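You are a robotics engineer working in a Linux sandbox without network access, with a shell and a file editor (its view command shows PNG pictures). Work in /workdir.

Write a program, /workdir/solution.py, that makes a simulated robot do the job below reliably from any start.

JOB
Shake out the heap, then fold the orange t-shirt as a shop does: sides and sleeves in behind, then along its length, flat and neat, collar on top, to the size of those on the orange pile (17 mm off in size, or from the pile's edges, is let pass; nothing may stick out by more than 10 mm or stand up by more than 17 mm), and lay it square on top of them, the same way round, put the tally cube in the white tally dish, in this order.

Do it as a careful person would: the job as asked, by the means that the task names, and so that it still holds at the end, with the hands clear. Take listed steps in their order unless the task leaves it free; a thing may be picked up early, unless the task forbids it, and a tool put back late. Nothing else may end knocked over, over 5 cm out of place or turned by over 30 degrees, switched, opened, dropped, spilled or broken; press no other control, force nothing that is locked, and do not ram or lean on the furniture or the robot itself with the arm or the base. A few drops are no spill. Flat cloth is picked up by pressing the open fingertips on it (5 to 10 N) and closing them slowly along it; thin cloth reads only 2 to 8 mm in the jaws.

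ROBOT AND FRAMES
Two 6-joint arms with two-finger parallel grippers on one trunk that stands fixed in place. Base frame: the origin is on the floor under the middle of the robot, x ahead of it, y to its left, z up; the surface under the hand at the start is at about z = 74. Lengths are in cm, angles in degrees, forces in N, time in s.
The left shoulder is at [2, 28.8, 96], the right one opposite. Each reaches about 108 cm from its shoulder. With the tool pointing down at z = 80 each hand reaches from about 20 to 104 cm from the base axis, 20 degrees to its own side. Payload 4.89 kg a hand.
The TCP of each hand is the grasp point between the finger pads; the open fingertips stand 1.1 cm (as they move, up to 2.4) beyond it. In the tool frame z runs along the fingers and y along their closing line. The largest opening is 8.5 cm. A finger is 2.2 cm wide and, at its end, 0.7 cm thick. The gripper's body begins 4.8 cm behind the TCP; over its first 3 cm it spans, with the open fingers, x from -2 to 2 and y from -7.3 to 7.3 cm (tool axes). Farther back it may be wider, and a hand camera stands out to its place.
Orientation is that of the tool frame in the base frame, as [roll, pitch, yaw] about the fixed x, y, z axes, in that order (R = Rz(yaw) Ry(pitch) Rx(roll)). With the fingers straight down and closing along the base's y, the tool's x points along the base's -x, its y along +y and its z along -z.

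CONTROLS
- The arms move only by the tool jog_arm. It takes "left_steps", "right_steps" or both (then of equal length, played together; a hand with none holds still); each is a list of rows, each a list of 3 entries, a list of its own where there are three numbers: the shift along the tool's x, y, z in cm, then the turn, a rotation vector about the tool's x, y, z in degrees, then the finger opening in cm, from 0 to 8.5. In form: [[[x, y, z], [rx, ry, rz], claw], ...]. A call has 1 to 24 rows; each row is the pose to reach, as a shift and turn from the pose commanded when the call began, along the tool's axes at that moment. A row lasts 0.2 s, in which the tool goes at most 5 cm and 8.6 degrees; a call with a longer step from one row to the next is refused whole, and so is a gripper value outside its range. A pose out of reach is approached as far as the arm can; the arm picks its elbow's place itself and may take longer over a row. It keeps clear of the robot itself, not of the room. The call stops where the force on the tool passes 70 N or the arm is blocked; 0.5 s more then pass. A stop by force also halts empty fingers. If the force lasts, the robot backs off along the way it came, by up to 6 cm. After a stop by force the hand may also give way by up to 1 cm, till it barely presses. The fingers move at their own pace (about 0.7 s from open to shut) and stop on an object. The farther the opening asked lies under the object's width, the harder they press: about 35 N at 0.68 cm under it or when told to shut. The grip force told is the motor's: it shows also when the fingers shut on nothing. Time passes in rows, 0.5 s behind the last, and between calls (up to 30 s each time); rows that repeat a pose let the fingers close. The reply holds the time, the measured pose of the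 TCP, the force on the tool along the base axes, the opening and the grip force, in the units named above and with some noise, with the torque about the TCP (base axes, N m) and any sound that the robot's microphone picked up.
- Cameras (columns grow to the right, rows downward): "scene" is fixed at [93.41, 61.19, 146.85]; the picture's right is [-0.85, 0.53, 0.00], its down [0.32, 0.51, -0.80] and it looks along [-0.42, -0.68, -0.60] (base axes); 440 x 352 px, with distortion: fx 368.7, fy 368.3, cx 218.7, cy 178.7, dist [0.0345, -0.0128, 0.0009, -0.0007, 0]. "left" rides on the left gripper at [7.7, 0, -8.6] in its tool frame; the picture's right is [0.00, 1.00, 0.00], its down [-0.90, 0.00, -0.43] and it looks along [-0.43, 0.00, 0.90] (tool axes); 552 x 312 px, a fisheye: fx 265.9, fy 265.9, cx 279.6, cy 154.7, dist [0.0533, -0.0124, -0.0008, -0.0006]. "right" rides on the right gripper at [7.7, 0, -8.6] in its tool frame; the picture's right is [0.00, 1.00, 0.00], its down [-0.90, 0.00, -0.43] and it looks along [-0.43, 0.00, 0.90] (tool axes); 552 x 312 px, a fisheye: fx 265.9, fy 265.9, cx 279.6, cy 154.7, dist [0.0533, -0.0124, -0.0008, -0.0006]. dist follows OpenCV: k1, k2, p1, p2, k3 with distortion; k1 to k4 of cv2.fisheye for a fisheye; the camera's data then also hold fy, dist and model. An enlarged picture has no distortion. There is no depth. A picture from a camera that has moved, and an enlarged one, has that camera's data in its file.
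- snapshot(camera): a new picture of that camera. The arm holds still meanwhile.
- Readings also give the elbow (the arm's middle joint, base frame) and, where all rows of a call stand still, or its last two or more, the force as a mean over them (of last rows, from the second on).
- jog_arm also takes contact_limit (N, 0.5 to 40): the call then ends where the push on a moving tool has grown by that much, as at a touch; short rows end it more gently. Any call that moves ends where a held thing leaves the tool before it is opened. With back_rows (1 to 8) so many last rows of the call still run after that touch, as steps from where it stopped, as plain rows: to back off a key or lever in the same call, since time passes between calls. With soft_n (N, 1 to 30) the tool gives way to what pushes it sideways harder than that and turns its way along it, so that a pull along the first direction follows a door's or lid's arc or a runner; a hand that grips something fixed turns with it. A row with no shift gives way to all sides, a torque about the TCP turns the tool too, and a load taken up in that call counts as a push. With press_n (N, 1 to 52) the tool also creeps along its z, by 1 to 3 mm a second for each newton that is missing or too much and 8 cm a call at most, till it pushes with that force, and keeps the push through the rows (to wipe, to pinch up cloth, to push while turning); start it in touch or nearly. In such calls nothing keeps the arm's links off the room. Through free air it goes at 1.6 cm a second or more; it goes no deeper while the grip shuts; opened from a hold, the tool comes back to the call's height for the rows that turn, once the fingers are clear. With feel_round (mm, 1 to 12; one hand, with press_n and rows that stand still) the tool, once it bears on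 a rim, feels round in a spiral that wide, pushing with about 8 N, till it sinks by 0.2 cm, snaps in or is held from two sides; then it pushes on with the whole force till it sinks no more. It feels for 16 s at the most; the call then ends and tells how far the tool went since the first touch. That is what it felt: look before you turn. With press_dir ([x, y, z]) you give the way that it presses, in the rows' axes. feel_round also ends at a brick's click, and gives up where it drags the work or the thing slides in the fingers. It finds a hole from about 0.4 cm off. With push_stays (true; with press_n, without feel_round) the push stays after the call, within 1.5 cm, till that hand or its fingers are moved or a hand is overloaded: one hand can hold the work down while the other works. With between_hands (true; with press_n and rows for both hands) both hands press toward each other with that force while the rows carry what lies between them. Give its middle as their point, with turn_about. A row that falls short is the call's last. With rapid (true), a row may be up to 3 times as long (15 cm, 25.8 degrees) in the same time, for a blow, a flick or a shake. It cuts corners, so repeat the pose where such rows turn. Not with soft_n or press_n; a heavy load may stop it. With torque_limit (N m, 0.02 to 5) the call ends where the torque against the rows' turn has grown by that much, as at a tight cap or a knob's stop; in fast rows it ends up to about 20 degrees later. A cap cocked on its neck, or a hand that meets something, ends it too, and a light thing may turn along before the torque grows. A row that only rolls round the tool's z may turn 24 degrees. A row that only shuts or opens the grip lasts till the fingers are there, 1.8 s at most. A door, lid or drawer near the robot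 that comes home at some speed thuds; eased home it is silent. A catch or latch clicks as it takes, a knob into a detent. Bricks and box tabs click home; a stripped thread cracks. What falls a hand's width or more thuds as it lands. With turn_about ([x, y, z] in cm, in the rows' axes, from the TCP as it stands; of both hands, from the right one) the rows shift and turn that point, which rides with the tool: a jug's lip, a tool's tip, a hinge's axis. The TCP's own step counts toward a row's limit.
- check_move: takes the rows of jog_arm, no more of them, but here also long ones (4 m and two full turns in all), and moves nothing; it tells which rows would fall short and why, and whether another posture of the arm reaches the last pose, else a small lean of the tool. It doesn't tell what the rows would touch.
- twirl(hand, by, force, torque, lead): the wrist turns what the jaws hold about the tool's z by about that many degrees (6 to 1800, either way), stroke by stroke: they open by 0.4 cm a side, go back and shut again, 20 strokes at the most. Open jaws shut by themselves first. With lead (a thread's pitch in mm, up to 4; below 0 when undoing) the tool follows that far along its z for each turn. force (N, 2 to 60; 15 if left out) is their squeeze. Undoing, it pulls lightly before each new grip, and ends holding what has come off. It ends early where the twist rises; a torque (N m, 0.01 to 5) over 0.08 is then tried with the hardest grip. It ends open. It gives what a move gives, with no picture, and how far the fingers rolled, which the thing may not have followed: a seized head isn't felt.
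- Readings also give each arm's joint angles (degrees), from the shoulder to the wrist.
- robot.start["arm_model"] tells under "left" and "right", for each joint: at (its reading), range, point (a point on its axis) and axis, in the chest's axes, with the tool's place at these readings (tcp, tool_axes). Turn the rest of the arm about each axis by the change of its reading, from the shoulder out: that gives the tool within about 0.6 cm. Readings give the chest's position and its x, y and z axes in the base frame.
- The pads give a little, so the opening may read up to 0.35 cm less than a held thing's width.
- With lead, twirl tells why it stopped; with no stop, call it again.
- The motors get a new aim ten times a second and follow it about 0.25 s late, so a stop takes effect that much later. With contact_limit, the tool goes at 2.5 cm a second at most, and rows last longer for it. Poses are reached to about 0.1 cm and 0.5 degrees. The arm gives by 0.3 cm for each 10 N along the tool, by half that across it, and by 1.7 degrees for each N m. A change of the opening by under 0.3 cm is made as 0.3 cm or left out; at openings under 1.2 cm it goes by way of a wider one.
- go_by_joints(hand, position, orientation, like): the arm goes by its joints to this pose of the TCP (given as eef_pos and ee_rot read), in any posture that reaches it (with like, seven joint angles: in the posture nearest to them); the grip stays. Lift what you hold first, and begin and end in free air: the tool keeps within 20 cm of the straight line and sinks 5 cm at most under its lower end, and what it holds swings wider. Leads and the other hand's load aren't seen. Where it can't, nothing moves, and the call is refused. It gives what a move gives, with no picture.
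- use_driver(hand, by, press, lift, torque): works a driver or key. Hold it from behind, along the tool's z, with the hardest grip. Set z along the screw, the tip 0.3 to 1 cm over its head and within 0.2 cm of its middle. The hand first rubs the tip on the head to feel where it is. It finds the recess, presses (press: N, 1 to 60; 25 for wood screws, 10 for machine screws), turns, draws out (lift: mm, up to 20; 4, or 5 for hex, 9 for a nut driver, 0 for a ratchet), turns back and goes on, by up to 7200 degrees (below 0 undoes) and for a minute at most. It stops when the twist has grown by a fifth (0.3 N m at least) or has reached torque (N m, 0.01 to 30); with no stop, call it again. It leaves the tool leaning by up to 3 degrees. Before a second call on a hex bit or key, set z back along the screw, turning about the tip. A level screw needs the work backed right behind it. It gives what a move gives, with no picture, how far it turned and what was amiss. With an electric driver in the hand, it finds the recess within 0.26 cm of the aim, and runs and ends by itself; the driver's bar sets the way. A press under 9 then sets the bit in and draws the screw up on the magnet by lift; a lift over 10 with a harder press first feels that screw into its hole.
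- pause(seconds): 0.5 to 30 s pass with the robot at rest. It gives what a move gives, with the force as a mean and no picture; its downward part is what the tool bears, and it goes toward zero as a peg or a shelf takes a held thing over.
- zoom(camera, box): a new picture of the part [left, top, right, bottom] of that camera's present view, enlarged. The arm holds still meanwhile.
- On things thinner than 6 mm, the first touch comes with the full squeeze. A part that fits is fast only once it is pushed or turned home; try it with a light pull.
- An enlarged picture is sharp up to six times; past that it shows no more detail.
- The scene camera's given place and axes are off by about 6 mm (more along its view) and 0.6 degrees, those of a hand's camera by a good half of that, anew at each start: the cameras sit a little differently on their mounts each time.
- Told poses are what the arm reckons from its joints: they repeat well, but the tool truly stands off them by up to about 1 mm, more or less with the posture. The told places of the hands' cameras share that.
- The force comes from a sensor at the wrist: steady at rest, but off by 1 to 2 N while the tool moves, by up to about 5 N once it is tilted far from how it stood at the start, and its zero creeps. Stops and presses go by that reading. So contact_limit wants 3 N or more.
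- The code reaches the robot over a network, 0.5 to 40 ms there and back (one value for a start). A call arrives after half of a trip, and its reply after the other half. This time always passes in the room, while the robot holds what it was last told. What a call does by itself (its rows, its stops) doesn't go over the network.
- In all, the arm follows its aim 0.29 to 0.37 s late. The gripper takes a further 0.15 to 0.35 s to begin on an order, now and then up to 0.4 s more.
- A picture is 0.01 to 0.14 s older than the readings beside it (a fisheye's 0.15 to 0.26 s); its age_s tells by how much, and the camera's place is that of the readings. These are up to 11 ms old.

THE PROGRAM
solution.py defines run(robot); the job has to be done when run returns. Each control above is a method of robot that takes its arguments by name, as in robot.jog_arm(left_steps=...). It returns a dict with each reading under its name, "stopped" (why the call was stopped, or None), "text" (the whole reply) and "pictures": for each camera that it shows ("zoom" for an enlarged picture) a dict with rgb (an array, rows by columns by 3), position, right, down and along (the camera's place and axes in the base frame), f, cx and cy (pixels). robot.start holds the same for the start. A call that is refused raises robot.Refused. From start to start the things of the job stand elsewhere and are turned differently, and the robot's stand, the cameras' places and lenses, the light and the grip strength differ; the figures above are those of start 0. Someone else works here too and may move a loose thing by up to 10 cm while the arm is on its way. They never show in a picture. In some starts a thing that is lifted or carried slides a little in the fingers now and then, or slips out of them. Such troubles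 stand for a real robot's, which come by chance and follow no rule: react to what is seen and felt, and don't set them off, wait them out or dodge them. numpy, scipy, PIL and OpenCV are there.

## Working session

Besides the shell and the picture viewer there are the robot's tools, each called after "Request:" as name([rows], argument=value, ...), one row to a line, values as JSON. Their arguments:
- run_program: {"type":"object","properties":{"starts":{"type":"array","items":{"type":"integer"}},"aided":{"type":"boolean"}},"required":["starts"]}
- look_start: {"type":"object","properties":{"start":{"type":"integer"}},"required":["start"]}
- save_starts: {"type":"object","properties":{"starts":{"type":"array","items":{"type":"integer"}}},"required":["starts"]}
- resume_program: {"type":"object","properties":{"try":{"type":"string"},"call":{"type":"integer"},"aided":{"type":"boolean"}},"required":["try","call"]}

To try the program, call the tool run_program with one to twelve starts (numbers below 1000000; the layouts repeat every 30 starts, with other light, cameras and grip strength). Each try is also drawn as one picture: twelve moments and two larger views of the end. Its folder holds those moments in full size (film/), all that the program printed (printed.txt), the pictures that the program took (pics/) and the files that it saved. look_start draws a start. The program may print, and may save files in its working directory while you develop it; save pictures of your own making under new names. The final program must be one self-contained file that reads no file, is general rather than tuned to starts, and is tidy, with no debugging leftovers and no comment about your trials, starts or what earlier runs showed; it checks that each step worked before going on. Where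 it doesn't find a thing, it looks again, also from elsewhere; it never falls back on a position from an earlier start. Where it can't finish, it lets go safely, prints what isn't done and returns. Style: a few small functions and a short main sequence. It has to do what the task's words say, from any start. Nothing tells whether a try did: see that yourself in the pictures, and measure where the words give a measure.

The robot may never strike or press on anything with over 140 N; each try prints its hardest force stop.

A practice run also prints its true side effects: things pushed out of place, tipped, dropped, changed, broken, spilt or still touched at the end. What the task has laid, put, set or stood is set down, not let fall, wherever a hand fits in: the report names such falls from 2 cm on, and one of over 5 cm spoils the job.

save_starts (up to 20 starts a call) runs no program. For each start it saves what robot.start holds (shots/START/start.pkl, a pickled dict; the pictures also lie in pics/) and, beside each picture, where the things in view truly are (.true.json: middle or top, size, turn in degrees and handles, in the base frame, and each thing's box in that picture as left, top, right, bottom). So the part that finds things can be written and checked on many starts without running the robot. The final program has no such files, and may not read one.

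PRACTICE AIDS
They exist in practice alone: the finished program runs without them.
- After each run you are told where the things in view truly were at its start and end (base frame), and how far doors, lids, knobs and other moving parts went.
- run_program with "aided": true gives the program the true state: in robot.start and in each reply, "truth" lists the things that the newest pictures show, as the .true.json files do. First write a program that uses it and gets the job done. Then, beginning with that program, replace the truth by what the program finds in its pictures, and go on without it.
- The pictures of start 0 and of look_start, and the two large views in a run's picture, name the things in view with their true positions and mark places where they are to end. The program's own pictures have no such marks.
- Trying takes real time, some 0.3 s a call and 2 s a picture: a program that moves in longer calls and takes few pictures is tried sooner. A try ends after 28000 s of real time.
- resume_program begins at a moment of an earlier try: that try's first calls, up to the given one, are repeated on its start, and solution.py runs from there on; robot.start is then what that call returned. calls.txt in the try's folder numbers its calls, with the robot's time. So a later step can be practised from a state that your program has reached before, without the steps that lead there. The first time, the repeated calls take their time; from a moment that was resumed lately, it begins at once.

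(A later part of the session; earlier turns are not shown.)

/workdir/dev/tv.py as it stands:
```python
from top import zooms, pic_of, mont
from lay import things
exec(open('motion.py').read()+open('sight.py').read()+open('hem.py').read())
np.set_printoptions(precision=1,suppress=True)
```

View /workdir/m.png

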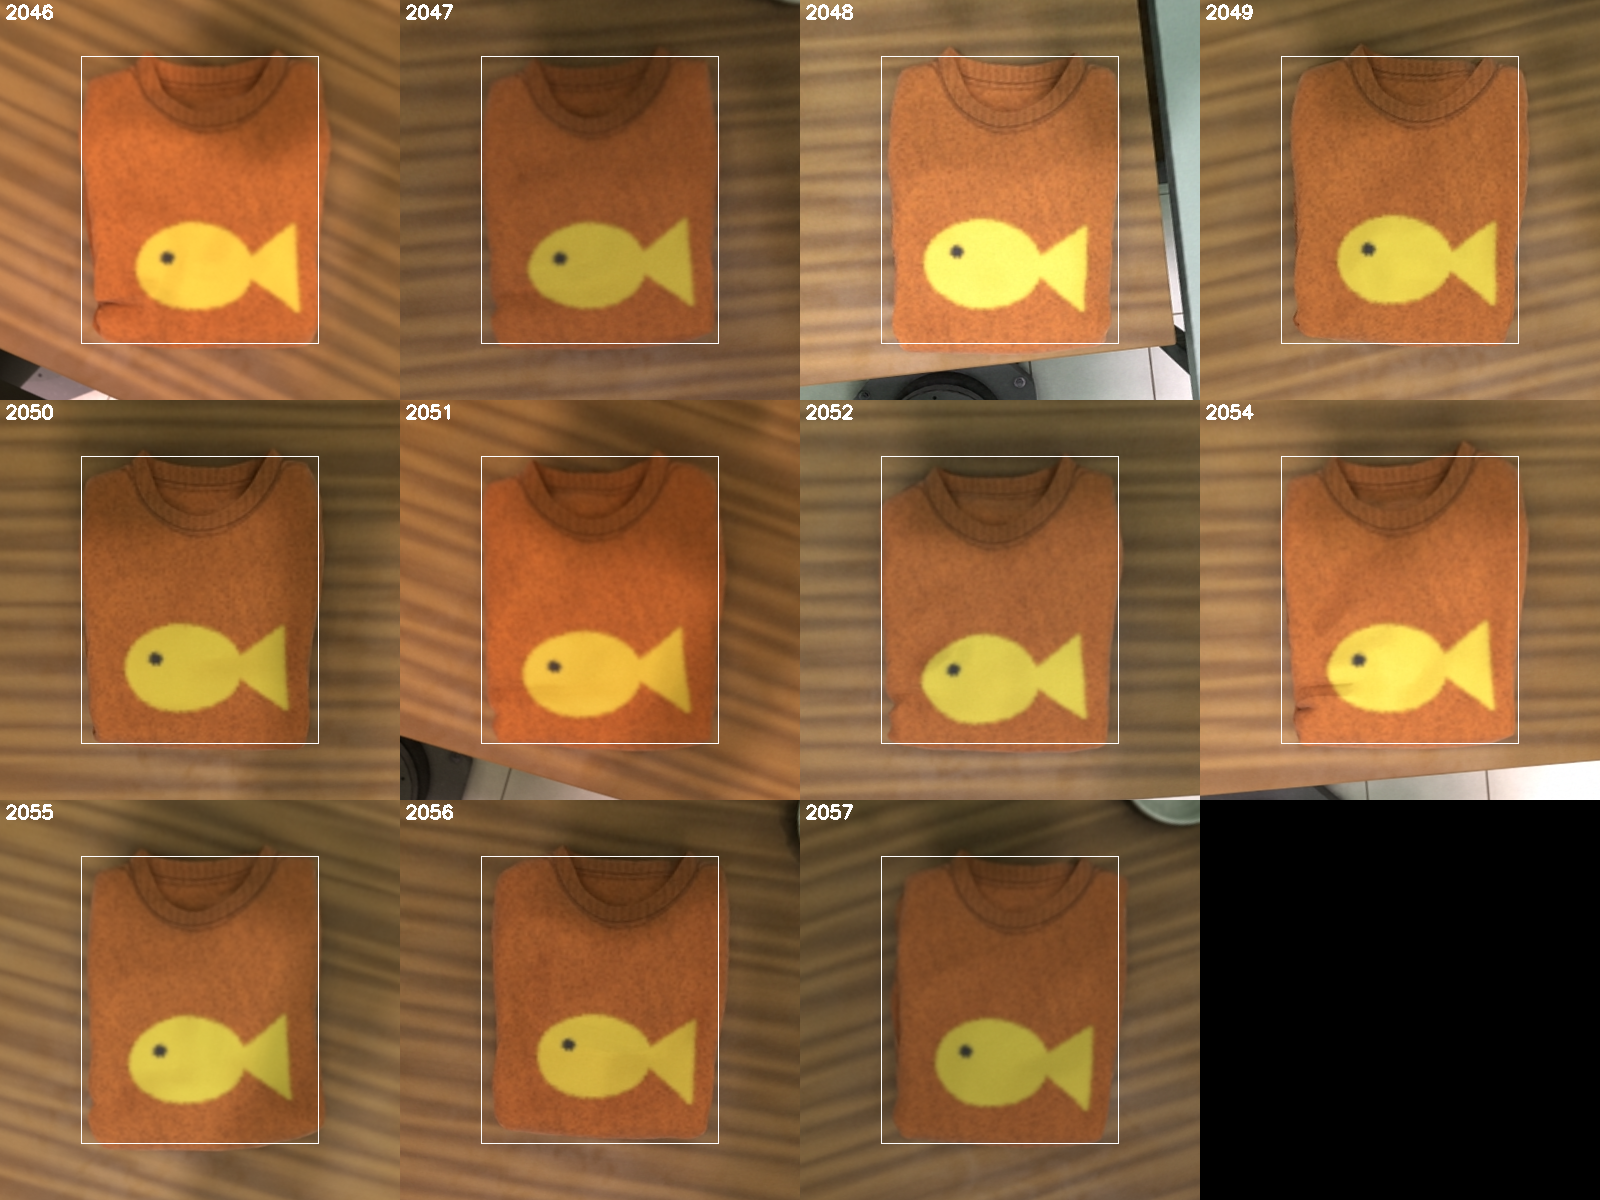

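View /workdir/runs/054_start2053/film.png

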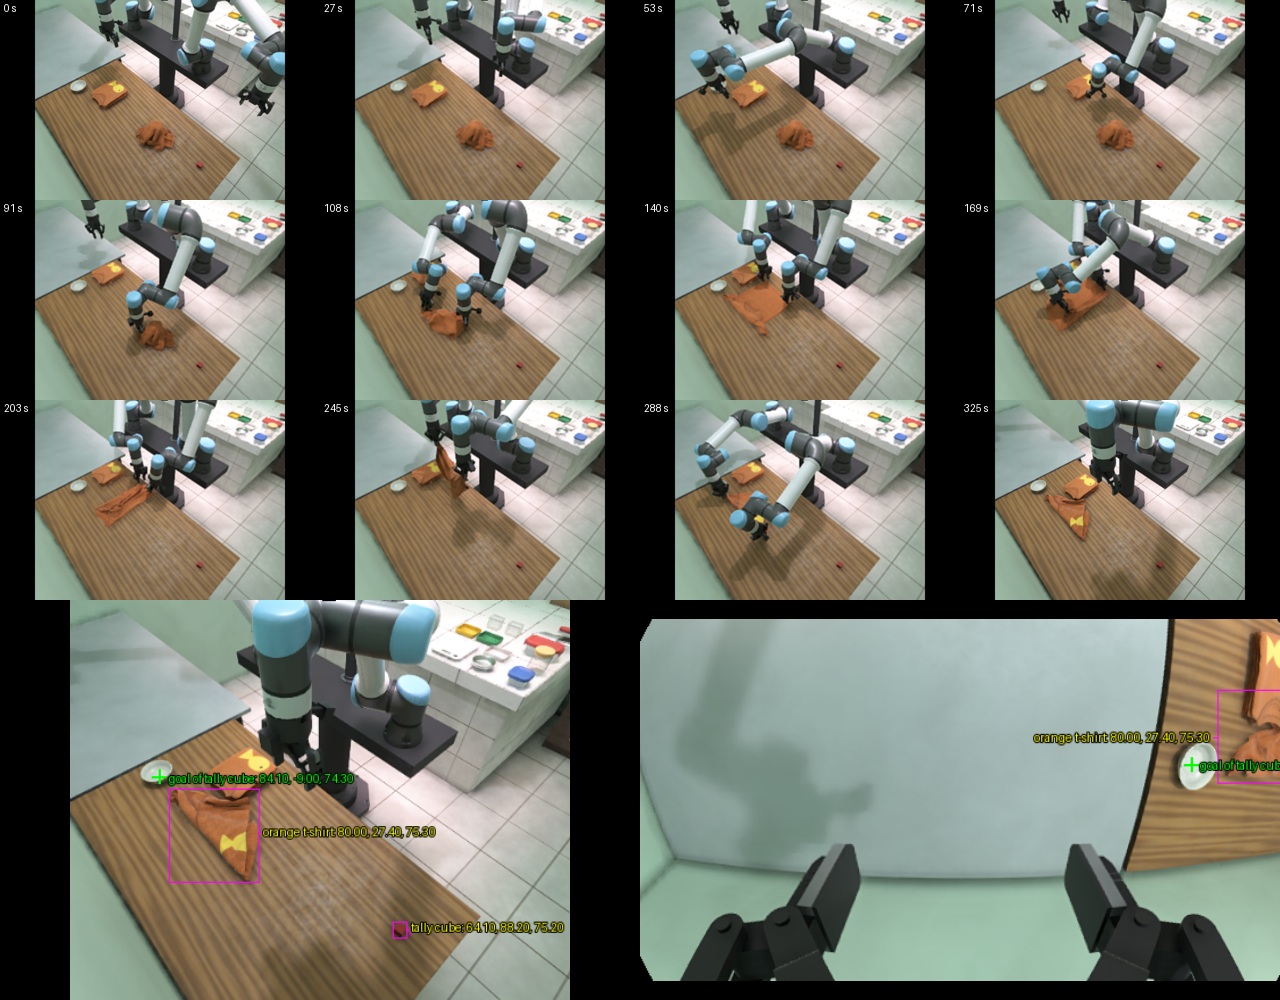

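```bash
cd /workdir/dev; cat job.py; cat seq.py; ls ../runs/054_start2053/pics
```

```text
# ---------------------------------------------------------------- The job

class Room:
    """Where the things on the table were last seen. `home` is where the pile belongs;
    `spot` (middle of the hem) and `up` (toward the collar) tell where to fold."""

    def __init__(self, arms):
        self.arms, self.places, self.pushed_along = arms, {}, []
        self.table = self.pile = self.home = self.spot = self.up = None

    def survey(self, *names):
        for x, y in ((60, 44), (50, 22), (66, 60)):
            go_together(self.arms, {h: over(h, (x, y * SIDE[h]), 45) for h in HANDS})
            pictures = [picture(self.arms, h, 50) for h in HANDS]
            low, high = (TopView(pictures, (65, 0), np.array([55, 115]), level, 0.3) for level in (1.2, 3.5))
            table = find_table(low) if 'table' in names else self.table
            pile = find_pile(high) if 'pile' in names else self.pile
            if table is None or pile is None:
                continue
            found = dict(table=table.T, pile=pile, shirt=find_shirt(low, pile), cube=find_cube(low, table), dish=find_dish(low))
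            if all(found[name] is not None for name in names):
                self.table, self.pile, self.arms.wall = table, pile, table[1, 0]
                self.places.update({name: found[name][0] for name in names})
                return
        raise Failed('could not find the ' + ' or '.join(names))

    def see(self, name, find, height, level, half, near=4.0):
        """Look straight down on a thing. `find` gives its middle first; what it gives is handed on."""
        for _ in range(4):
            centre = self.places[name]
            found = find(look(self.arms, centre, height, level, half))
            if found is None:
                self.survey(name)
                continue
            self.places[name] = found[0]
            if np.linalg.norm(found[0] - centre) < near:
                return found
        raise Failed(f'the {name} is not in view')

    def see_shirt(self, level=0.4):
        return self.see('shirt', lambda view: find_shirt(view, self.pile), 36, level, 36, 7)[1:]

    def see_pile(self, level=PILE):
        self.pile = self.see('pile', find_pile, 32, level, 28)
        if not self.pushed_along:
            self.home = self.pile
        self.pile = self.home._replace(middle=self.pile.middle, up=self.pile.up)

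    def pushed(self, along, across):
        """The pile as it would stand after a push along and one across the way it first lay."""
        return moved(self.pile._replace(up=self.home.up), along, across) if along or across else self.pile

    def see_cube(self):
        return self.see('cube', lambda view: find_cube(view, self.table), 16, 2.0, 16)

    def see_dish(self):
        return self.see('dish', find_dish, 20, 2.5, 20)[0]


def past_side(box, xy):
    return abs((xy - box.middle) @ left_of(box.up)) - box.width / 2


def gap(box, xy):
    return np.maximum(abs((xy - box.middle) @ box.up) - box.length / 2, past_side(box, xy))


def moved(box, along, across):
    return box._replace(middle=box.middle + along * box.up + across * left_of(box.up))


def corners(box, steps=(-1, 1)):
    return np.array([moved(box, a * box.length / 2, b * box.width / 2).middle for a in steps for b in steps])


def places_on(table):
    return np.stack(np.meshgrid(*(np.arange(a, b) for a, b in table.T)), -1).reshape(-1, 2)


def free_spot(room, pile):
    """Cost, middle of the hem and direction of the best place to fold: on the table, in reach, and clear of things."""
    hems = places_on(room.table)
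    things = [(p, 4.0) for p in corners(pile, (-1, 0, 1))] + [(room.places['cube'], 6.0), (room.places['dish'], 9.0)]
    best = []
    for deg in range(-30, 31, 5):
        up = heading(deg)
        cost = 0.02 * abs(deg) + 0.02 * np.linalg.norm(hems - [40, 0], axis=1)
        for hand in HANDS:
            at = lambda u, out: hems + u * up + SIDE[hand] * out * left_of(up)
            for u, out, reach in ((35, 22, 88), (41, 14, 90), (33, -3, 88), (39, 7, 88), (2, -15, 86)):
                cost += np.maximum(distance(hand, at(u, out)) - reach, 0) ** 2 / 20
            for u, out in ((0, 17), (37, 25), (52, 15)):
                cost += 5 * np.maximum(np.maximum(room.table[0] + 2.5 - at(u, out), at(u, out) - room.table[1] + 2.5), 0).sum(1) ** 2
            cost += np.maximum(36 - at(0, 17)[:, 0], 0) ** 2 / 20
        for thing, margin in things:
            u, n = (thing - hems) @ up, abs((thing - hems) @ left_of(up))
            clear = np.minimum(np.maximum(abs(u - 22) - 24, n - 17), np.maximum(abs(u - 33) - 9, n - 24))
            cost += np.maximum(margin - clear, 0) ** 2 + np.maximum(margin + 5 - clear, 0) ** 2 / 50
        best.append((cost.min(), deg, hems[cost.argmin()]))
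    cost, deg, hem = min(best)
    return cost, hem, heading(deg)


def way_is_free(room, along, across):
    """Whether the pile would stay on the table, and clear of dish and cube, while it is pushed."""
    boxes = [room.pushed(along * min(2 * t, 1), across * max(2 * t - 1, 0)) for t in np.linspace(0.1, 1, 10)]
    return all(gap(b, room.places['dish']) > 7.5 and gap(b, room.places['cube']) > 4
               and np.all((corners(b) > room.table[0]) & (corners(b) < room.table[1])) for b in boxes)


def push_pile(arms, room, goal, axis, level, within):
    """Push the pile along `axis` till it is abreast of `goal`, steering a little toward it."""
    for _ in range(3):
        along, across = np.array([axis, left_of(axis)]) @ (goal - room.pile.middle)
        if abs(along) < within:
            return
        steer = min(abs(along) / 10, 2.0)
        shift = along * axis + np.clip(across, -steer, steer) * left_of(axis)
        room.places['pile'] = room.pile.middle + push(arms, room.pile, np.sign(along) * axis, shift)
        room.see_pile(level)
    check(abs(axis @ (goal - room.pile.middle)) < 2.5, 'the pile does not slide')


def move_pile(arms, room, along, across):
    for length, axis in ((along, room.home.up), (across, left_of(room.home.up))):
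        if length:
            room.pushed_along.append(axis)
            push_pile(arms, room, room.pile.middle + length * axis, axis, PILE, 2.5)


def put_pile_back(arms, room):
    for axis in room.pushed_along[::-1]:
        push_pile(arms, room, room.home.middle, axis, PILE + 1, 1.0)


def make_room(arms, room):
    """Choose where to fold; a pile that stands in the only place both hands reach is pushed aside for the while."""
    shifts = [(0, 0)] + [(a, b) for a in (0, -10) for b in (-10, -15, -20) if way_is_free(room, a, b)]
    move_pile(arms, room, *min(shifts, key=lambda s: free_spot(room, room.pushed(*s))[0] + 6 * np.count_nonzero(s)))
    _, room.spot, room.up = free_spot(room, room.pile)


def get_ready(arms, room):
    """Find the things, measure the cameras and choose where to fold."""
    room.survey('table', 'pile', 'shirt', 'cube', 'dish')
    marks = ((room.places['cube'], 1.25, lambda view: view.orange), (moved(room.pile, -6, 0).middle, PILE, lambda view: view.print))
    for hand in HANDS:
        calibrate(arms, hand, *min(marks, key=lambda mark: distance(hand, mark[0])))
    room.see_pile()
    make_room(arms, room)


def unmoved(arms, hand, view, mask):
    """How well what the hand sees right under it agrees with an earlier view."""
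    now = TopView([picture(arms, hand)], arms.at[hand][:2], 5)
    return np.mean((now.orange | now.print) == view.sample(mask.astype(float), now.xy).round())


def heap_ends(arms, room):
    """Where the hands are to pinch the two ends of the heap; one that is too far for its hand is drawn nearer by the other."""
    for _ in range(5):
        view, shirt = room.see_shirt()
        left, right = far_ends(view.outline(shirt), room.up if view.area(shirt) > 900 else np.zeros(2))
        across = unit(left - right)
        spots = {'left': pose(left - 2.3 * across, 0, angle(across) - 158, grip=3.5),
                 'right': pose(right + 1.6 * across, 0, angle(across) - 121, grip=3.5)}
        far = [h for h, p in spots.items() if lean_needed(h, p, heading(p[3])) > 40]
        if not far:
            go_together(arms, {h: within_reach(h, p, heading(p[3]), 3.0) + 10 * UP for h, p in spots.items()})
            if min(unmoved(arms, h, view, shirt) for h in HANDS) > 0.72:
                return spots
            continue
        hand, end = other(far[0]), spots[far[0]]
        shift = SIDE[far[0]] * across * np.clip(distance(far[0], end[:2]) - 80, 10, 30)
        go_alone(arms, hand, [end + 14 * UP], end[:2] + shift)
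        pinch(arms, {hand: end})
        carry(arms, {hand: [arms.shifted(hand, up=1), arms.shifted(hand, shift, 1)]}, speed=3)
        let_go(arms, unit(shift), [hand])
        room.places['shirt'] = room.places['shirt'] + 0.8 * shift
    raise Failed('the heap is out of reach')


def shake_out(arms, room):
    """Lift the heap by its ends, draw it taut, shake it and lay it down on its front."""
    spots = heap_ends(arms, room)
    pinch(arms, spots)
    span = min(np.linalg.norm(spots['left'][:2] - spots['right'][:2]) + 4, 44.0)
    hang = lambda span, *steps: way(room.spot, room.up, span, steps)
    room.places['shirt'] = room.spot + 21 * room.up
    carry(arms, {h: [arms.shifted(h, up=8), arms.shifted(h, up=20)] + p for h, p in hang(span, (5, 33, 0), (-3, 37, 0)).items()})
    taut = not carry(arms, hang(45, (-3, 37, 0)), contact_limit=5)
    span = np.linalg.norm(arms.at['left'][:2] - arms.at['right'][:2]) - 2 * taut
    carry(arms, hang(span - 1, *[(-3, height, 0) for height in (33, 40, 33, 40, 35, 35)]), speed=14, rapid=True)
    carry(arms, hang(span, (-3, 30, 0), (0, 26, 0), (9, 19, 0), (22, 9, -10), (33, 3, -20), (35, 1.2, -20)), speed=4)
    let_go(arms, room.up)


def lay_flat(arms, room, view, shirt, width):
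    """Hang the shirt by the corners of its hem, stretch the hem to `width` and lay the shirt down again, collar first."""
    hem, up, misfit = fit_hem(view, shirt, room.up)
    check(misfit < 1.0, 'the hem does not lie open')
    left, right = hem_corners(view, shirt, hem, up)
    up, span = -left_of(unit(left - right)), np.linalg.norm(left - right) - 3.2
    pinch(arms, pair((left + right) / 2 + 0.5 * up, 0, span, angle(up), grip=3.5), 1.7 * up)
    hang = lambda *steps: way(room.spot, room.up, np.clip(width - 3.0, span + 0.2, span + 3.2), steps)
    room.places['shirt'] = room.spot + 22 * room.up
    carry(arms, hang((13, 12, 0), *4 * [(47, 45, 45)]), speed=4)
    carry(arms, hang((47, 42, 45), (33, 35, 35), (5.5, 3, 25), (2.5, 1.2, 25)), speed=4)
    let_go(arms, -room.up)


def spread(arms, room):
    """See to it that the shirt lies on its front at its full length and width.
    A hem narrower than the body is turned under, and has to be stretched twice."""
    narrower = []
    for _ in range(5):
        view, shirt = room.see_shirt()
        hem, up, _ = fit_hem(view, shirt, room.up)
        body = fit_body(view, shirt, hem, up, 22)
        narrower.append(body.width - np.linalg.norm(np.subtract(*hem_corners(view, shirt, hem, up))))
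        if body.length > 40.5 and 31.2 < body.width < 34.5 and max(narrower[-2:]) < 1.8 and view.area(shirt & view.print) < 3:
            return view, shirt, body
        lay_flat(arms, room, view, shirt, min(body.width, 32.0))
    raise Failed('the shirt does not lie flat')


def fold_side(arms, room, view, shirt, body, hand, sweep):
    """`hand` takes the sleeve on its side and the other the corner of the hem; both carry them over to the back.
    A small `sweep` makes `hand` leave steeply, clear of a sleeve that already lies there."""
    out = SIDE[hand] * left_of(body.up)
    u, n = np.array([body.up, out]) @ (view.xy[shirt] - body.middle).T
    along = u[(u > 20) & (n > n[u > 20].max() - 2)].mean()
    corner = hem_corners(view, shirt, body.middle, body.up)[HANDS.index(hand)]
    spots = {hand: body.middle + along * body.up + (n[abs(u - along) < 1].max() - 1.6) * out, other(hand): corner + 1.6 * body.up - 1.2 * out}
    pinch(arms, {h: pose(p, 0, angle(body.up), grip=3.5) for h, p in spots.items()}, -1.7 * out)
    half, ends = room.pile.width / 2 + 0.4, {}
    for h, level, bulge in ((hand, 30, 0.25), (other(hand), 8, 0.65)):
        excess = -n[abs(u - level) < 2].min() - half
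        crease = half - bulge - (np.clip(excess, -0.7, 0.7) if excess < 3 else 0.0)
        ends[h] = spots[h] - (2 * ((spots[h] - body.middle) @ out - crease) - 1.9) * out
    carry(arms, {h: arc(arms.at[h], ends[h], 1.5, 25) for h in HANDS}, speed=3)
    let_go(arms, -out, [other(hand)])
    let_go(arms, -sweep * out, [hand])


def fold_length(arms, room, strip):
    """Carry the hem over toward the collar, so far that the length of the pile is left."""
    pinch(arms, pair(strip.middle + 1.4 * strip.up, 0.1, strip.width - 4.5, angle(strip.up), grip=4.0, splay=10), 1.9 * strip.up, 0.21)
    shift = 2 * (strip.length - room.pile.length - 5.1) * strip.up - 0.35 * left_of(strip.up)
    carry(arms, {h: arc(arms.at[h], arms.at[h][:2] + shift, 2.5, 20) for h in HANDS}, speed=3)
    let_go(arms, strip.up)
    room.places['shirt'] = strip.middle + (strip.length - 11) * strip.up


def see_packet(room, up):
    """Measure the folded shirt and check it against the pile."""
    view, shirt = room.see_shirt(1.5)
    packet = fit_box(view.outline(shirt), up)
    misfit = max(abs(packet.length - room.pile.length - 0.6), abs(packet.width - room.pile.width - 0.6))
    check(misfit < 2.2 and squareness(view, shirt) > 0.8, 'the shirt is not folded to the size of the pile')
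    return packet


def fold(arms, room):
    view, shirt, body = spread(arms, room)
    for hand, sweep in zip(HANDS, (1.0, 0.35)):
        fold_side(arms, room, view, shirt, body, hand, sweep)
        view, shirt = room.see_shirt()
    strip = fit_body(view, shirt, body.middle, body.up, 35)
    check(abs(strip.width - room.pile.width - 1) < 2.5, 'the sides are not folded in to the width of the pile')
    fold_length(arms, room, strip)
    return see_packet(room, strip.up)


def laying(pile, packet):
    """The way of both hands that lays the shirt, hanging by its fold, on the pile, collar first."""
    steps = [(20, 25, 0), (20, 19, 0), (13, 14.5, 0), (3, 3.9, 4), (0, 1.9, 5)]
    fold_edge, up = moved(pile, 2.35 - packet.length / 2, 0).middle, heading(angle(pile.up) - 1.2)
    return way(fold_edge, up, packet.width - 3.7, [(u, PILE + h, lean) for u, h, lean in steps], 15)


def can_lay(arms, pile, packet):
    ways = laying(pile, packet)
    ends = {h: poses[-1] for h, poses in ways.items()}
    return (all(lean_needed(h, p) < 47 for h in HANDS for p in ways[h])
            and arms.can_go({h: ways[h] + parting(ends, h, -pile.up) for h in HANDS}))


def shift_into_reach(arms, room, packet):
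    """The shortest push, along and across the pile, after which both hands can lay the shirt on it."""
    go_together(arms, pair(room.spot + 10 * room.up, 29, 24, 0, grip=4.5, splay=15))
    for along, across in sorted(((a, b) for a in (0, 10) for b in (0, *range(6, 60, 3))), key=sum):
        slack = 2.0 if along or across else 0.0
        cramped = across and pushing(room.pushed(along, 0), left_of(room.home.up), across * left_of(room.home.up))[2]
        if slack and (cramped or not way_is_free(room, along, across)):
            continue
        if can_lay(arms, room.pushed(along - slack * bool(along), across - slack), packet):
            return along, across
    raise Failed('the pile is out of reach')


def bring_pile_into_reach(arms, room, packet):
    room.see_pile()
    for _ in range(6):
        shift = shift_into_reach(arms, room, packet)
        if not any(shift):
            return
        move_pile(arms, room, *shift)
    raise Failed('the pile is out of reach')


def turn_round(arms, room, packet, pile):
    """Spin the folded shirt on the table, so that its fold comes to the far side and it lies well to the left of `pile`."""
    start, goal = packet.middle, room.spot + 18 * room.up
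    goal[1] = max(goal[1], pile.middle[1] + 28)
    if distance(nearer(start), start) > 86:
        slide(arms, start, goal, angle(packet.up), 0)
        start = goal
    slide(arms, start, goal, angle(packet.up) - 90, 190)
    room.places['shirt'] = goal


def lift_by_fold(arms, room, packet):
    """Take the folded shirt up by its fold; it is put down and taken anew if some of its layers slip out of the fingers."""
    for attempts_left in (2, 1, 0):
        packet = see_packet(room, packet.up)
        edge = moved(packet, packet.length / 2 - 1.3, 0).middle
        hang = lambda *steps: way(edge, packet.up, packet.width - 3.7, steps, 15)
        pinch(arms, pair(edge, 0.2, packet.width - 4.0, angle(packet.up), -6, 4.5, 15), -2.0 * packet.up, 0.42)
        arms.move(hang((-5, 7, 0)), speed=4)
        if min(map(arms.width, HANDS)) > 0.38 or not attempts_left:
            carry(arms, hang((-15, 19, 0), (-17, 28, 0)), speed=4)
            return packet
        arms.move(hang((-1.5, 1.0, -6)), speed=3)
        let_go(arms, packet.up)


def stack(arms, room, packet):
    """Lay the folded shirt, front up, on the pile."""
    turn_round(arms, room, packet, room.pushed(*shift_into_reach(arms, room, packet)))
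    bring_pile_into_reach(arms, room, packet)
    ways = laying(room.pile, lift_by_fold(arms, room, packet))
    check(carry(arms, {h: 3 * poses[:1] for h, poses in ways.items()}, speed=4) and carry(arms, ways, speed=3), 'the hands did not get to the pile')
    let_go(arms, -room.pile.up)


def square_up(arms, pile):
    """Pat the top shirt flat, tuck in what shows past its own sides or those of the pile, and check that it lies square."""
    for tucks_left in (3, 2, 1, 0):
        pat(arms, pile)
        view = look(arms, pile.middle, 32, PILE + 1.5, 28)
        top = find_pile(view)
        check(top is not None and top.up @ pile.up > 0.9, 'the shirt does not lie front up on the pile, the right way round')
        outline = view.outline(max(view.cloths(), key=np.sum))
        excess = np.maximum(past_side(top, outline), past_side(pile, outline) - 0.9)
        if not 0.75 < excess.max() < 3.0 or not tucks_left:
            break
        worst, across = outline[excess.argmax()], left_of(pile.up)
        out = across * np.sign((worst - pile.middle) @ across)
        tuck_in(arms, worst - excess.max() * out, out)
    check(gap(pile, outline).max() < 3.0, 'the shirt does not lie square on the pile')


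def hindrance(room, hand, xy, clear=7.0):
    """How bad places are for a hand that is low: near the pile, near the table's edge, or too near or far for the arm."""
    edge = np.minimum(xy - room.table[0], room.table[1] - xy).min(-1)
    return sum(np.maximum(lack, 0) ** 2 for lack in (clear - gap(room.pile, xy), clear - 2 - edge, (abs(distance(hand, xy) - 60) - 26) / 3))


def low_route(room, hand, start, goal):
    """The way for the cube, which is carried low so that it cannot fall far: straight, or round some corners of the pile."""
    ring = [moved(room.pile, 18 * a, 16 * b).middle for a, b in 2 * ((1, 1), (1, -1), (-1, -1), (-1, 1))]
    routes = [[start, *ring[first:first + count][::turn], goal] for first in range(4) for count in range(4) for turn in (1, -1)]
    cost = lambda a, b: np.linalg.norm(b - a) * (0.1 + hindrance(room, hand, np.linspace(a, b, 40)).mean())
    return min(routes, key=lambda route: sum(map(cost, route, route[1:])))


def handover_place(room):
    places = places_on(room.table)
    cost = sum(hindrance(room, h, places, 11.0) for h in HANDS) + np.linalg.norm(places - room.spot - 10 * room.up, axis=1) / 100
    return places[cost.argmin()]


def move_cube(arms, room, place, deg):
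    """Carry the cube into the dish or, with a hand that does not reach the dish, to where the other one can take it."""
    last, handover = nearer(room.places['dish']), handover_place(room)
    hand = last if distance(last, place) < max(86, distance(last, handover) + 3, distance(other(last), place)) else other(last)
    yaw = wrap(deg, angle(place - BASE[hand]), 90)
    at = lambda xy, height, grip=0.0: pose(xy, height, yaw, grip=grip)
    goal = room.places['dish'] if hand == last else handover
    go_alone(arms, hand, [at(place, 14, 6.0), at(place, 4.5, 6.0)], goal)
    floor = 1.0 if np.linalg.norm(place - room.places['dish']) < 5 else 0.3
    if arms.move({hand: at(place, floor, 6.0)}, contact_limit=6):
        arms.move({hand: 3 * [at(place, floor)]})
    if not 2.0 < arms.width(hand) < 3.0:
        arms.move({hand: [arms.shifted(hand, grip=6.0), arms.shifted(hand, up=8, grip=6.0)]})
        return
    arms.move({hand: [at(xy, 4.7) for xy in low_route(room, hand, place, goal)] + [at(goal, 4.7)]}, speed=3)
    room.places['cube'] = arms.at[hand][:2]
    empty_hands(arms)


def tally(arms, room):
    """Move the cube till it is seen in the dish."""
    for _ in range(8):
        dish = room.see_dish()
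        place, deg = room.see_cube()
        if np.linalg.norm(place - dish) < 3.0:
            return
        move_cube(arms, room, place, deg)
    raise Failed('the cube is not in the dish')


def shake_and_fold(arms, room):
    for attempts_left in (2, 1, 0):
        try:
            shake_out(arms, room)
            return fold(arms, room)
        except Exception as trouble:
            check(attempts_left, trouble)
            print('Starting again:', trouble)
            empty_hands(arms)


def fold_and_stack(arms, room):
    get_ready(arms, room)
    stack(arms, room, shake_and_fold(arms, room))
    square_up(arms, room.pile)


def attempt(task, step, arms, room):
    try:
        step(arms, room)
        return True
    except Exception as trouble:
        print(f'Not done: {task} ({trouble})')
        empty_hands(arms)
        return False


def run(robot):
    arms = Arms(robot)
    room = Room(arms)
    stacked = attempt('folding the shirt and laying it on the pile', fold_and_stack, arms, room)
    attempt('pushing the pile back to its place', put_pile_back, arms, room)
    if stacked:
        attempt('putting the cube in the dish', tally, arms, room)
    else:
        print('Not done: putting the cube in the dish')
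    arms.move({h: risen(arms, h, 25) for h in HANDS})
# all views of the shirt on the table, as maps
exec(open('tv.py').read())
import glob,sys
rows=[]
for d in sys.argv[1:]:
    ims=[]
    for z in sorted(glob.glob(f'/workdir/runs/{d}/pics/*zoom.png'))[9:]:
        p=pic_of(z); c=np.array(p['position'][:2])
        if not 74+45<p['position'][2]<74+49: continue
        v=TopView([p],c,30,0.6); m=v.cloths()
        m=[k for k in m if v.area(k&v.print)<30]
        if not m: continue
        c=v.middle(max(m,key=np.sum))
        res=0.17; g=np.arange(-27,27,res); U,N=np.meshgrid(-g,-g,indexing='ij')
        ray=np.dstack([c[0]+U,c[1]+N,np.full(U.shape,74.6)])-p['position']; s=p['f']/(ray@p['along'])
        im=cv2.remap(p['rgb'],np.float32(ray@p['right']*s+p['cx']),np.float32(ray@p['down']*s+p['cy']),cv2.INTER_LINEAR)[:,:,::-1]
        im=np.clip(im*(130/np.median(im[...,2].clip(1))*1.3),0,255).astype(np.uint8).copy()
        cv2.putText(im,d[-4:]+' '+z[-12:-9],(5,18),0,0.6,(255,255,255),2); ims.append(im)
    rows.append(np.hstack(([ims[0]*0]*6+ims)[-6:]))
cv2.imwrite('/workdir/m.png',np.vstack(rows))
000_left.json
000_left.png
000_right.json
000_right.png
000_scene.json
000_scene.png
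002_zoom.json
002_zoom.png
003_zoom.json
003_zoom.png
007_zoom.json
007_zoom.png
011_zoom.json
011_zoom.png
013_zoom.json
013_zoom.png
017_zoom.json
017_zoom.png
021_zoom.json
021_zoom.png
023_zoom.json
023_zoom.png
027_zoom.json
027_zoom.png
037_zoom.json
037_zoom.png
044_zoom.json
044_zoom.png
047_zoom.json
047_zoom.png
059_zoom.json
059_zoom.png
061_zoom.json
061_zoom.png
062_zoom.json
062_zoom.png
077_zoom.json
077_zoom.png
089_zoom.json
089_zoom.png
101_zoom.json
101_zoom.png
112_zoom.json
112_zoom.png
133_zoom.json
133_zoom.png
135_zoom.json
135_zoom.png
136_zoom.json
136_zoom.png
150_zoom.json
150_zoom.png
152_zoom.json
152_zoom.png
154_zoom.json
154_zoom.png
155_zoom.json
155_zoom.png
168_zoom.json
168_zoom.png
170_zoom.json
170_zoom.png
176_zoom.json
176_zoom.png
178_zoom.json
178_zoom.png
179_zoom.json
179_zoom.png
182_zoom.json
182_zoom.png
183_zoom.json
183_zoom.png
185_zoom.json
185_zoom.png
186_zoom.json
186_zoom.png
```

```bash
cd /workdir/dev; cat hands.py; cat hem.py
```

```text
# ---------------------------------------------------------------- What the hands can do

class Failed(Exception):
    pass


def check(ok, trouble):
    if not ok:
        raise Failed(trouble)


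def other(hand):
    return 'right' if hand == 'left' else 'left'


def nearer(xy):
    return 'left' if xy[1] > 0 else 'right'


def distance(hand, xy):
    return np.linalg.norm(xy - BASE[hand], axis=-1)


def risen(arms, hand, height=10.0):
    return arms.shifted(hand, up=max(0.0, height - arms.at[hand][2]))


def over(hand, centre, height):
    """The pose from which the camera of a hand looks down on a place."""
    p = pose(np.asarray(centre) + [7.7, 0], height, grip=8.5)
    while spare_reach(hand, p)[0] < 2.0:
        p[:2] -= unit(p[:2] - BASE[hand])
    return p


def go_alone(arms, hand, poses, later=None):
    """Take one hand through its poses, after the other has made way for these and for a `later` place."""
    idle = other(hand)
    x, y = max((p[:2] for p in (arms.at[hand], poses[0], later) if p is not None), key=lambda xy: SIDE[idle] * xy[1])
    aside = pose((np.clip(x - 20, 38, 55), SIDE[idle] * np.clip(SIDE[idle] * y + 38, 10, 60)), 25, -45 * SIDE[idle], grip=4.0)
    for up in (4, -6, 0):
        if arms.move({hand: 2 * [risen(arms, hand, 14)] + poses, idle: [risen(arms, idle, 14), aside]}):
            return True
        for h in HANDS[::-1]:
            arms.move({h: arms.shifted(h, (0, 8 * SIDE[h]), max(up, 9 - arms.at[h][2]))})
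    return False


def go_together(arms, poses):
    arms.move({h: [risen(arms, h, 14)] + 3 * [poses[h]] for h in HANDS})


def picture(arms, hand, margin=90):
    """A picture, free of distortion, of what lies under the hand's camera."""
    shot = arms.robot.zoom(camera=hand, box=[margin, 0, 560 - margin, 30])['pictures']['zoom']
    turn = Rotation.from_euler('z', arms.at[hand][3], degrees=True)
    return {**shot, 'position': shot['position'] - turn.apply(arms.camera_error[hand])}


def calibrate(arms, hand, place, level, mask):
    """Measure how far a hand's camera is off its told place, by seeing one mark with the hand turned either way and from either side."""
    out = unit(place - BASE[hand])
    across, centre, seen = left_of(out), place - out * max(0, distance(hand, place) - 75), []
    for side, turn in ((1, -1), (1, 1), (-1, 1)):
        go_alone(arms, hand, 3 * [pose(centre + (10 * side + 7.7 * turn) * across, 33, angle(out) + 90 * turn, grip=8.5)])
        view = TopView([picture(arms, hand)], place, 14, level, 0.1)
        seen += sorted(map(view.middle, view.blobs(mask(view), 2.5)), key=lambda xy: np.linalg.norm(xy - place))[:1]
    if len(seen) == 3 and np.ptp(seen, axis=0).max() < 3:
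        turned, shifted = seen[1] - seen[0], seen[2] - seen[1]
        arms.camera_error[hand] = np.array([turned @ across / 2, -turned @ out / 2, shifted @ across * (42 - level) / 20])


def look(arms, centre, height, level, half):
    hand = nearer(centre)
    go_alone(arms, hand, 3 * [over(hand, centre, height)])
    return TopView([picture(arms, hand)], centre, half, level)


def pair(centre, height, span, deg, lean=0.0, grip=0.0, splay=0.0):
    n = left_of(heading(deg))
    return {h: pose(centre + SIDE[h] * span / 2 * n, height, deg - 90 * SIDE[h], lean * heading(deg) - splay * SIDE[h] * n, grip)
            for h in HANDS}


def way(start, up, span, steps, splay=0.0):
    """Poses of both hands, side by side, for steps of (distance along `up`, height, lean)."""
    pairs = [pair(start + u * up, height, span, angle(up), lean, splay=splay) for u, height, lean in steps]
    return {h: [p[h] for p in pairs] for h in HANDS}


def arc(start, end, height, lean):
    """The way of a hand that folds cloth over from `start` to `end`."""
    shift, poses = end - start[:2], []
    for t in (0.2, 0.4, 0.6, 0.8, 1.0):
        p = start.copy()
        p[:2] += shift * (0.5 * t + 0.25 * (1 - np.cos(np.pi * t)))
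        p[2] += (height - start[2]) * t + 0.4 * np.linalg.norm(shift) * np.sin(np.pi * t)
        p[4:6] -= lean * t * unit(shift)
        poses.append(p)
    return poses


def pinch(arms, spots, slide=np.zeros(2), thick=0.12):
    """Press the open fingertips on the cloth and close them while the hand slides along; again and harder, if they catch less than `thick`."""
    spots = {h: within_reach(h, p, heading(p[3]), 3.0) for h, p in spots.items()}
    low = {h: p + UP * 1.1 * np.sin(np.radians(np.linalg.norm(p[4:6]))) for h, p in spots.items()}
    for press, least in ((6.0, thick), (9.0, thick), (12.0, max(0.7 * thick, 0.12))):
        check(arms.move({h: [p + UP * 8, p + UP * 2.5] for h, p in low.items()}), 'the hands did not get to the cloth')
        idle = {h: arms.force(h)[2] for h in low}
        arms.move(low, speed=1.5)
        ease = {h: np.clip(0.04 * (arms.force(h)[2] - idle[h] - press), -0.25, 0.6) for h in low}
        arms.move({h: [arms.shifted(h, up=ease[h]), arms.shifted(h, slide / 2, ease[h], 0.0)]
                   + 4 * [arms.shifted(h, slide, ease[h] + 0.05, 0.0)] for h in low})
        low = {h: p - 0.2 * UP for h, p in low.items() if arms.width(h) < least}
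        if not low:
            return
        arms.move({h: arms.shifted(h, -slide / 2, 0.5, p[6]) for h, p in low.items()})
    raise Failed('the fingers did not catch the cloth')


def carry(arms, ways, **options):
    arrived = arms.move(ways, **options)
    check(all(map(arms.holds, ways)), 'the shirt slipped out of the fingers')
    return arrived


def parting(at, hand, away):
    """The way on which open fingers leave the cloth without dragging it."""
    apart = unit(at[hand][:2] - at[other(hand)][:2])
    return [at[hand] + [*(d * away + up / 2 * apart), up, 0, 0, 0, 0] for d, up in ((2.0, 0.7), (3.5, 3.0), (4.0, 7.0))]


def let_go(arms, away, hands=HANDS):
    arms.move({h: arms.shifted(h, up=0.2, grip=3.0) for h in hands})
    arms.move({h: parting(arms.at, h, away) for h in hands})


def empty_hands(arms):
    """Lower what the hands hold till it lies on something, let go and rise."""
    full = [h for h in HANDS if arms.holds(h)]
    if full:
        arms.move({h: arms.shifted(h, up=-arms.at[h][2] - 0.2) for h in full}, contact_limit=5)
        arms.move({h: arms.shifted(h, up=0.1, grip=3.7) for h in full})
        arms.move({h: arms.shifted(h, up=10) for h in full})


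def slide(arms, start, end, yaw=0.0, turn=0.0):
    """Press the spread fingertips on the folded shirt and slide it over the table, turning it."""
    hand = nearer(start)
    first, last = within_reach(hand, pose(start, 0, yaw, grip=8.5)), within_reach(hand, pose(end, 0, yaw + turn, grip=8.5))
    check(go_alone(arms, hand, [first + UP * 10, first + UP * 2.5], end), 'the hand did not get to the folded shirt')
    idle = arms.force(hand)[2]
    arms.move({hand: first}, speed=1.5)
    while arms.force(hand)[2] - idle < 11.5 and arms.at[hand][2] > -1.5:
        arms.move({hand: arms.shifted(hand, up=-0.2)})
    arms.move({hand: 2 * [last + UP * arms.at[hand][2]]})
    arms.move({hand: arms.shifted(hand, up=8)})


def pat(arms, box):
    """Press the top of a pile flat with the spread fingertips."""
    hand = nearer(box.middle)
    spots = [within_reach(hand, pose(moved(box, u, n).middle, PILE, angle(box.up), grip=8.5)) for u in (2, -2, -6, -9.3) for n in (-2.3, 2.3)]
    if go_alone(arms, hand, [spots[0] + UP * 10, spots[0] + UP * 4]):
        for p in spots:
            arms.move({hand: [p + UP * 4, p + UP * 2.5, p, p + UP * 4]}, speed=2)
    arms.move({hand: arms.shifted(hand, up=8)})


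def tuck_in(arms, side, out):
    """Push what shows past a side of the top shirt in under it, with the sides of the fingers."""
    hand = nearer(side)
    yaw = wrap(angle(out), angle(side - BASE[hand]), 180)
    steps = ((4.5, 10), (4.5, -0.4), (2.4, -0.4), (1.9, 0.15), (0.2, 0.15), (0.2, 0.15), (4.5, 0.5), (4.5, 10))
    poses = [pose(side + k * out, PILE + height, yaw, grip=1.5) for k, height in steps]
    if go_alone(arms, hand, poses[:1]):
        arms.move({hand: poses[1:]}, speed=1.5)


def pushing(box, ahead, shift):
    """The hand and the poses that push a pile along one of its axes, with the spread fingertips low on the side of the lowest shirt,
    and how cramped that is for the arm."""
    length = np.linalg.norm(shift)
    side = box.middle - ahead * (0.45 + (abs(ahead @ box.up) * box.length + abs(ahead @ left_of(box.up)) * box.width) / 2)
    hand, across = nearer(side + shift / 2), left_of(ahead)
    yaw = wrap(angle(ahead), angle(side - BASE[hand]))
    steps = [(-5.7, 14), (-3.7, 4), *[(k, -0.55) for k in (-3.2, *np.linspace(-3.2, length, 2 + int(length / 4)))], (length - 3, 1.5), (length - 5, 14)]
    ways = [[within_reach(hand, pose(side + off * across + k * unit(shift), height, yaw, 18 * ahead, 8.5)) for k, height in steps] for off in (0, 2.5, -2.5)]
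    cramp = [round(max(abs(p[4:6] @ across) + max(0, 6 - spare_reach(hand, p)[1]) for p in poses[2:-2])) for poses in ways]
    return hand, [p + UP * 0.08 * abs(p[4:6] @ across) for p in ways[np.argmin(cramp)]], min(cramp)


def push(arms, box, ahead, shift):
    """Push a pile, and tell how far the hand got with it."""
    hand, poses, _ = pushing(box, ahead, shift)
    check(go_alone(arms, hand, poses[:2], poses[-3]), 'the hand did not get to the pile')
    pushed = arms.move({hand: poses[2:-2]}, speed=2)
    missing = poses[-3][:2] - arms.at[hand][:2]
    arms.move({hand: poses[-2:] if pushed else [arms.shifted(hand, -3 * ahead, 2), arms.shifted(hand, -5 * ahead, 14)]})
    return shift - missing


def fit_hem(view, mask, up=(1, 0), width=32.0, depth=18.0):
    """Middle of the hem, direction and misfit of the U of hem and sides that best fits the outline."""
    inside = view.depth(mask)
    along, across = np.linspace(0, depth, 10), np.linspace(-width / 2, width / 2, 17)
    edge = np.vstack([np.c_[0 * across, across], np.c_[along, 0 * along + width / 2], np.c_[along, 0 * along - width / 2]])
    normal = np.vstack([[(1, 0)] * 17, [(0, -1)] * 10, [(0, 1)] * 10])

    def misfit(middle, deg):
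        axes = np.array([heading(deg), left_of(heading(deg))])
        on = view.sample(inside, middle[..., None, :] + edge @ axes)
        within = view.sample(inside, middle[..., None, :] + (edge + 2 * normal) @ axes)
        beyond = view.sample(inside, middle[..., None, :] + (edge - 3 * normal) @ axes)
        return (np.minimum(np.abs(on), 3) + np.clip(-within, 0, 3) + 2 * np.clip(beyond + 0.5, 0, 3)).mean(-1)

    outline = view.outline(mask)[::6]
    turns = angle(up) + np.arange(-50.0, 51, 5)
    table = np.array([misfit(outline, deg) for deg in turns])
    turn, spot = np.unravel_index(table.argmin(), table.shape)
    start = np.append(outline[spot], turns[turn])
    best = optimize.minimize(lambda p: misfit(p[:2], p[2]), start, method='Nelder-Mead',
                             options=dict(initial_simplex=np.vstack([start, start + np.diag([1.0, 1.0, 3.0])]), xatol=0.05, fatol=0.005))
    return best.x[:2], heading(best.x[2]), best.fun


def hem_corners(view, mask, middle, up):
    outline = view.outline(mask)
    outline = outline[(outline - middle) @ up < 10]
    return [outline[np.argmax(outline @ (s * left_of(up) - up))] for s in (1, -1)]


def fit_body(view, mask, hem, up, last):
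    """The shirt as a box that starts at the middle of the hem; its sides up to `last` give direction and width."""
    u, n = np.array([up, left_of(up)]) @ (view.outline(mask) - hem).T
    steps = np.arange(4.0, min(last, u.max() - 2), 2.0)
    left, right = np.array([(n[abs(u - k) < 0.6].max(), n[abs(u - k) < 0.6].min()) for k in steps]).T
    slope, shift = np.polyfit(steps, (left + right) / 2, 1)
    hem, up = hem + shift * left_of(up), unit(up + slope * left_of(up))
    u, n = np.array([up, left_of(up)]) @ (view.outline(mask) - hem).T
    low = np.median(u[(abs(n) < 7) & (u < u.mean())])
    return Box(hem + low * up, up, u[abs(n) < 8].max() - low, np.median(left - right))
```

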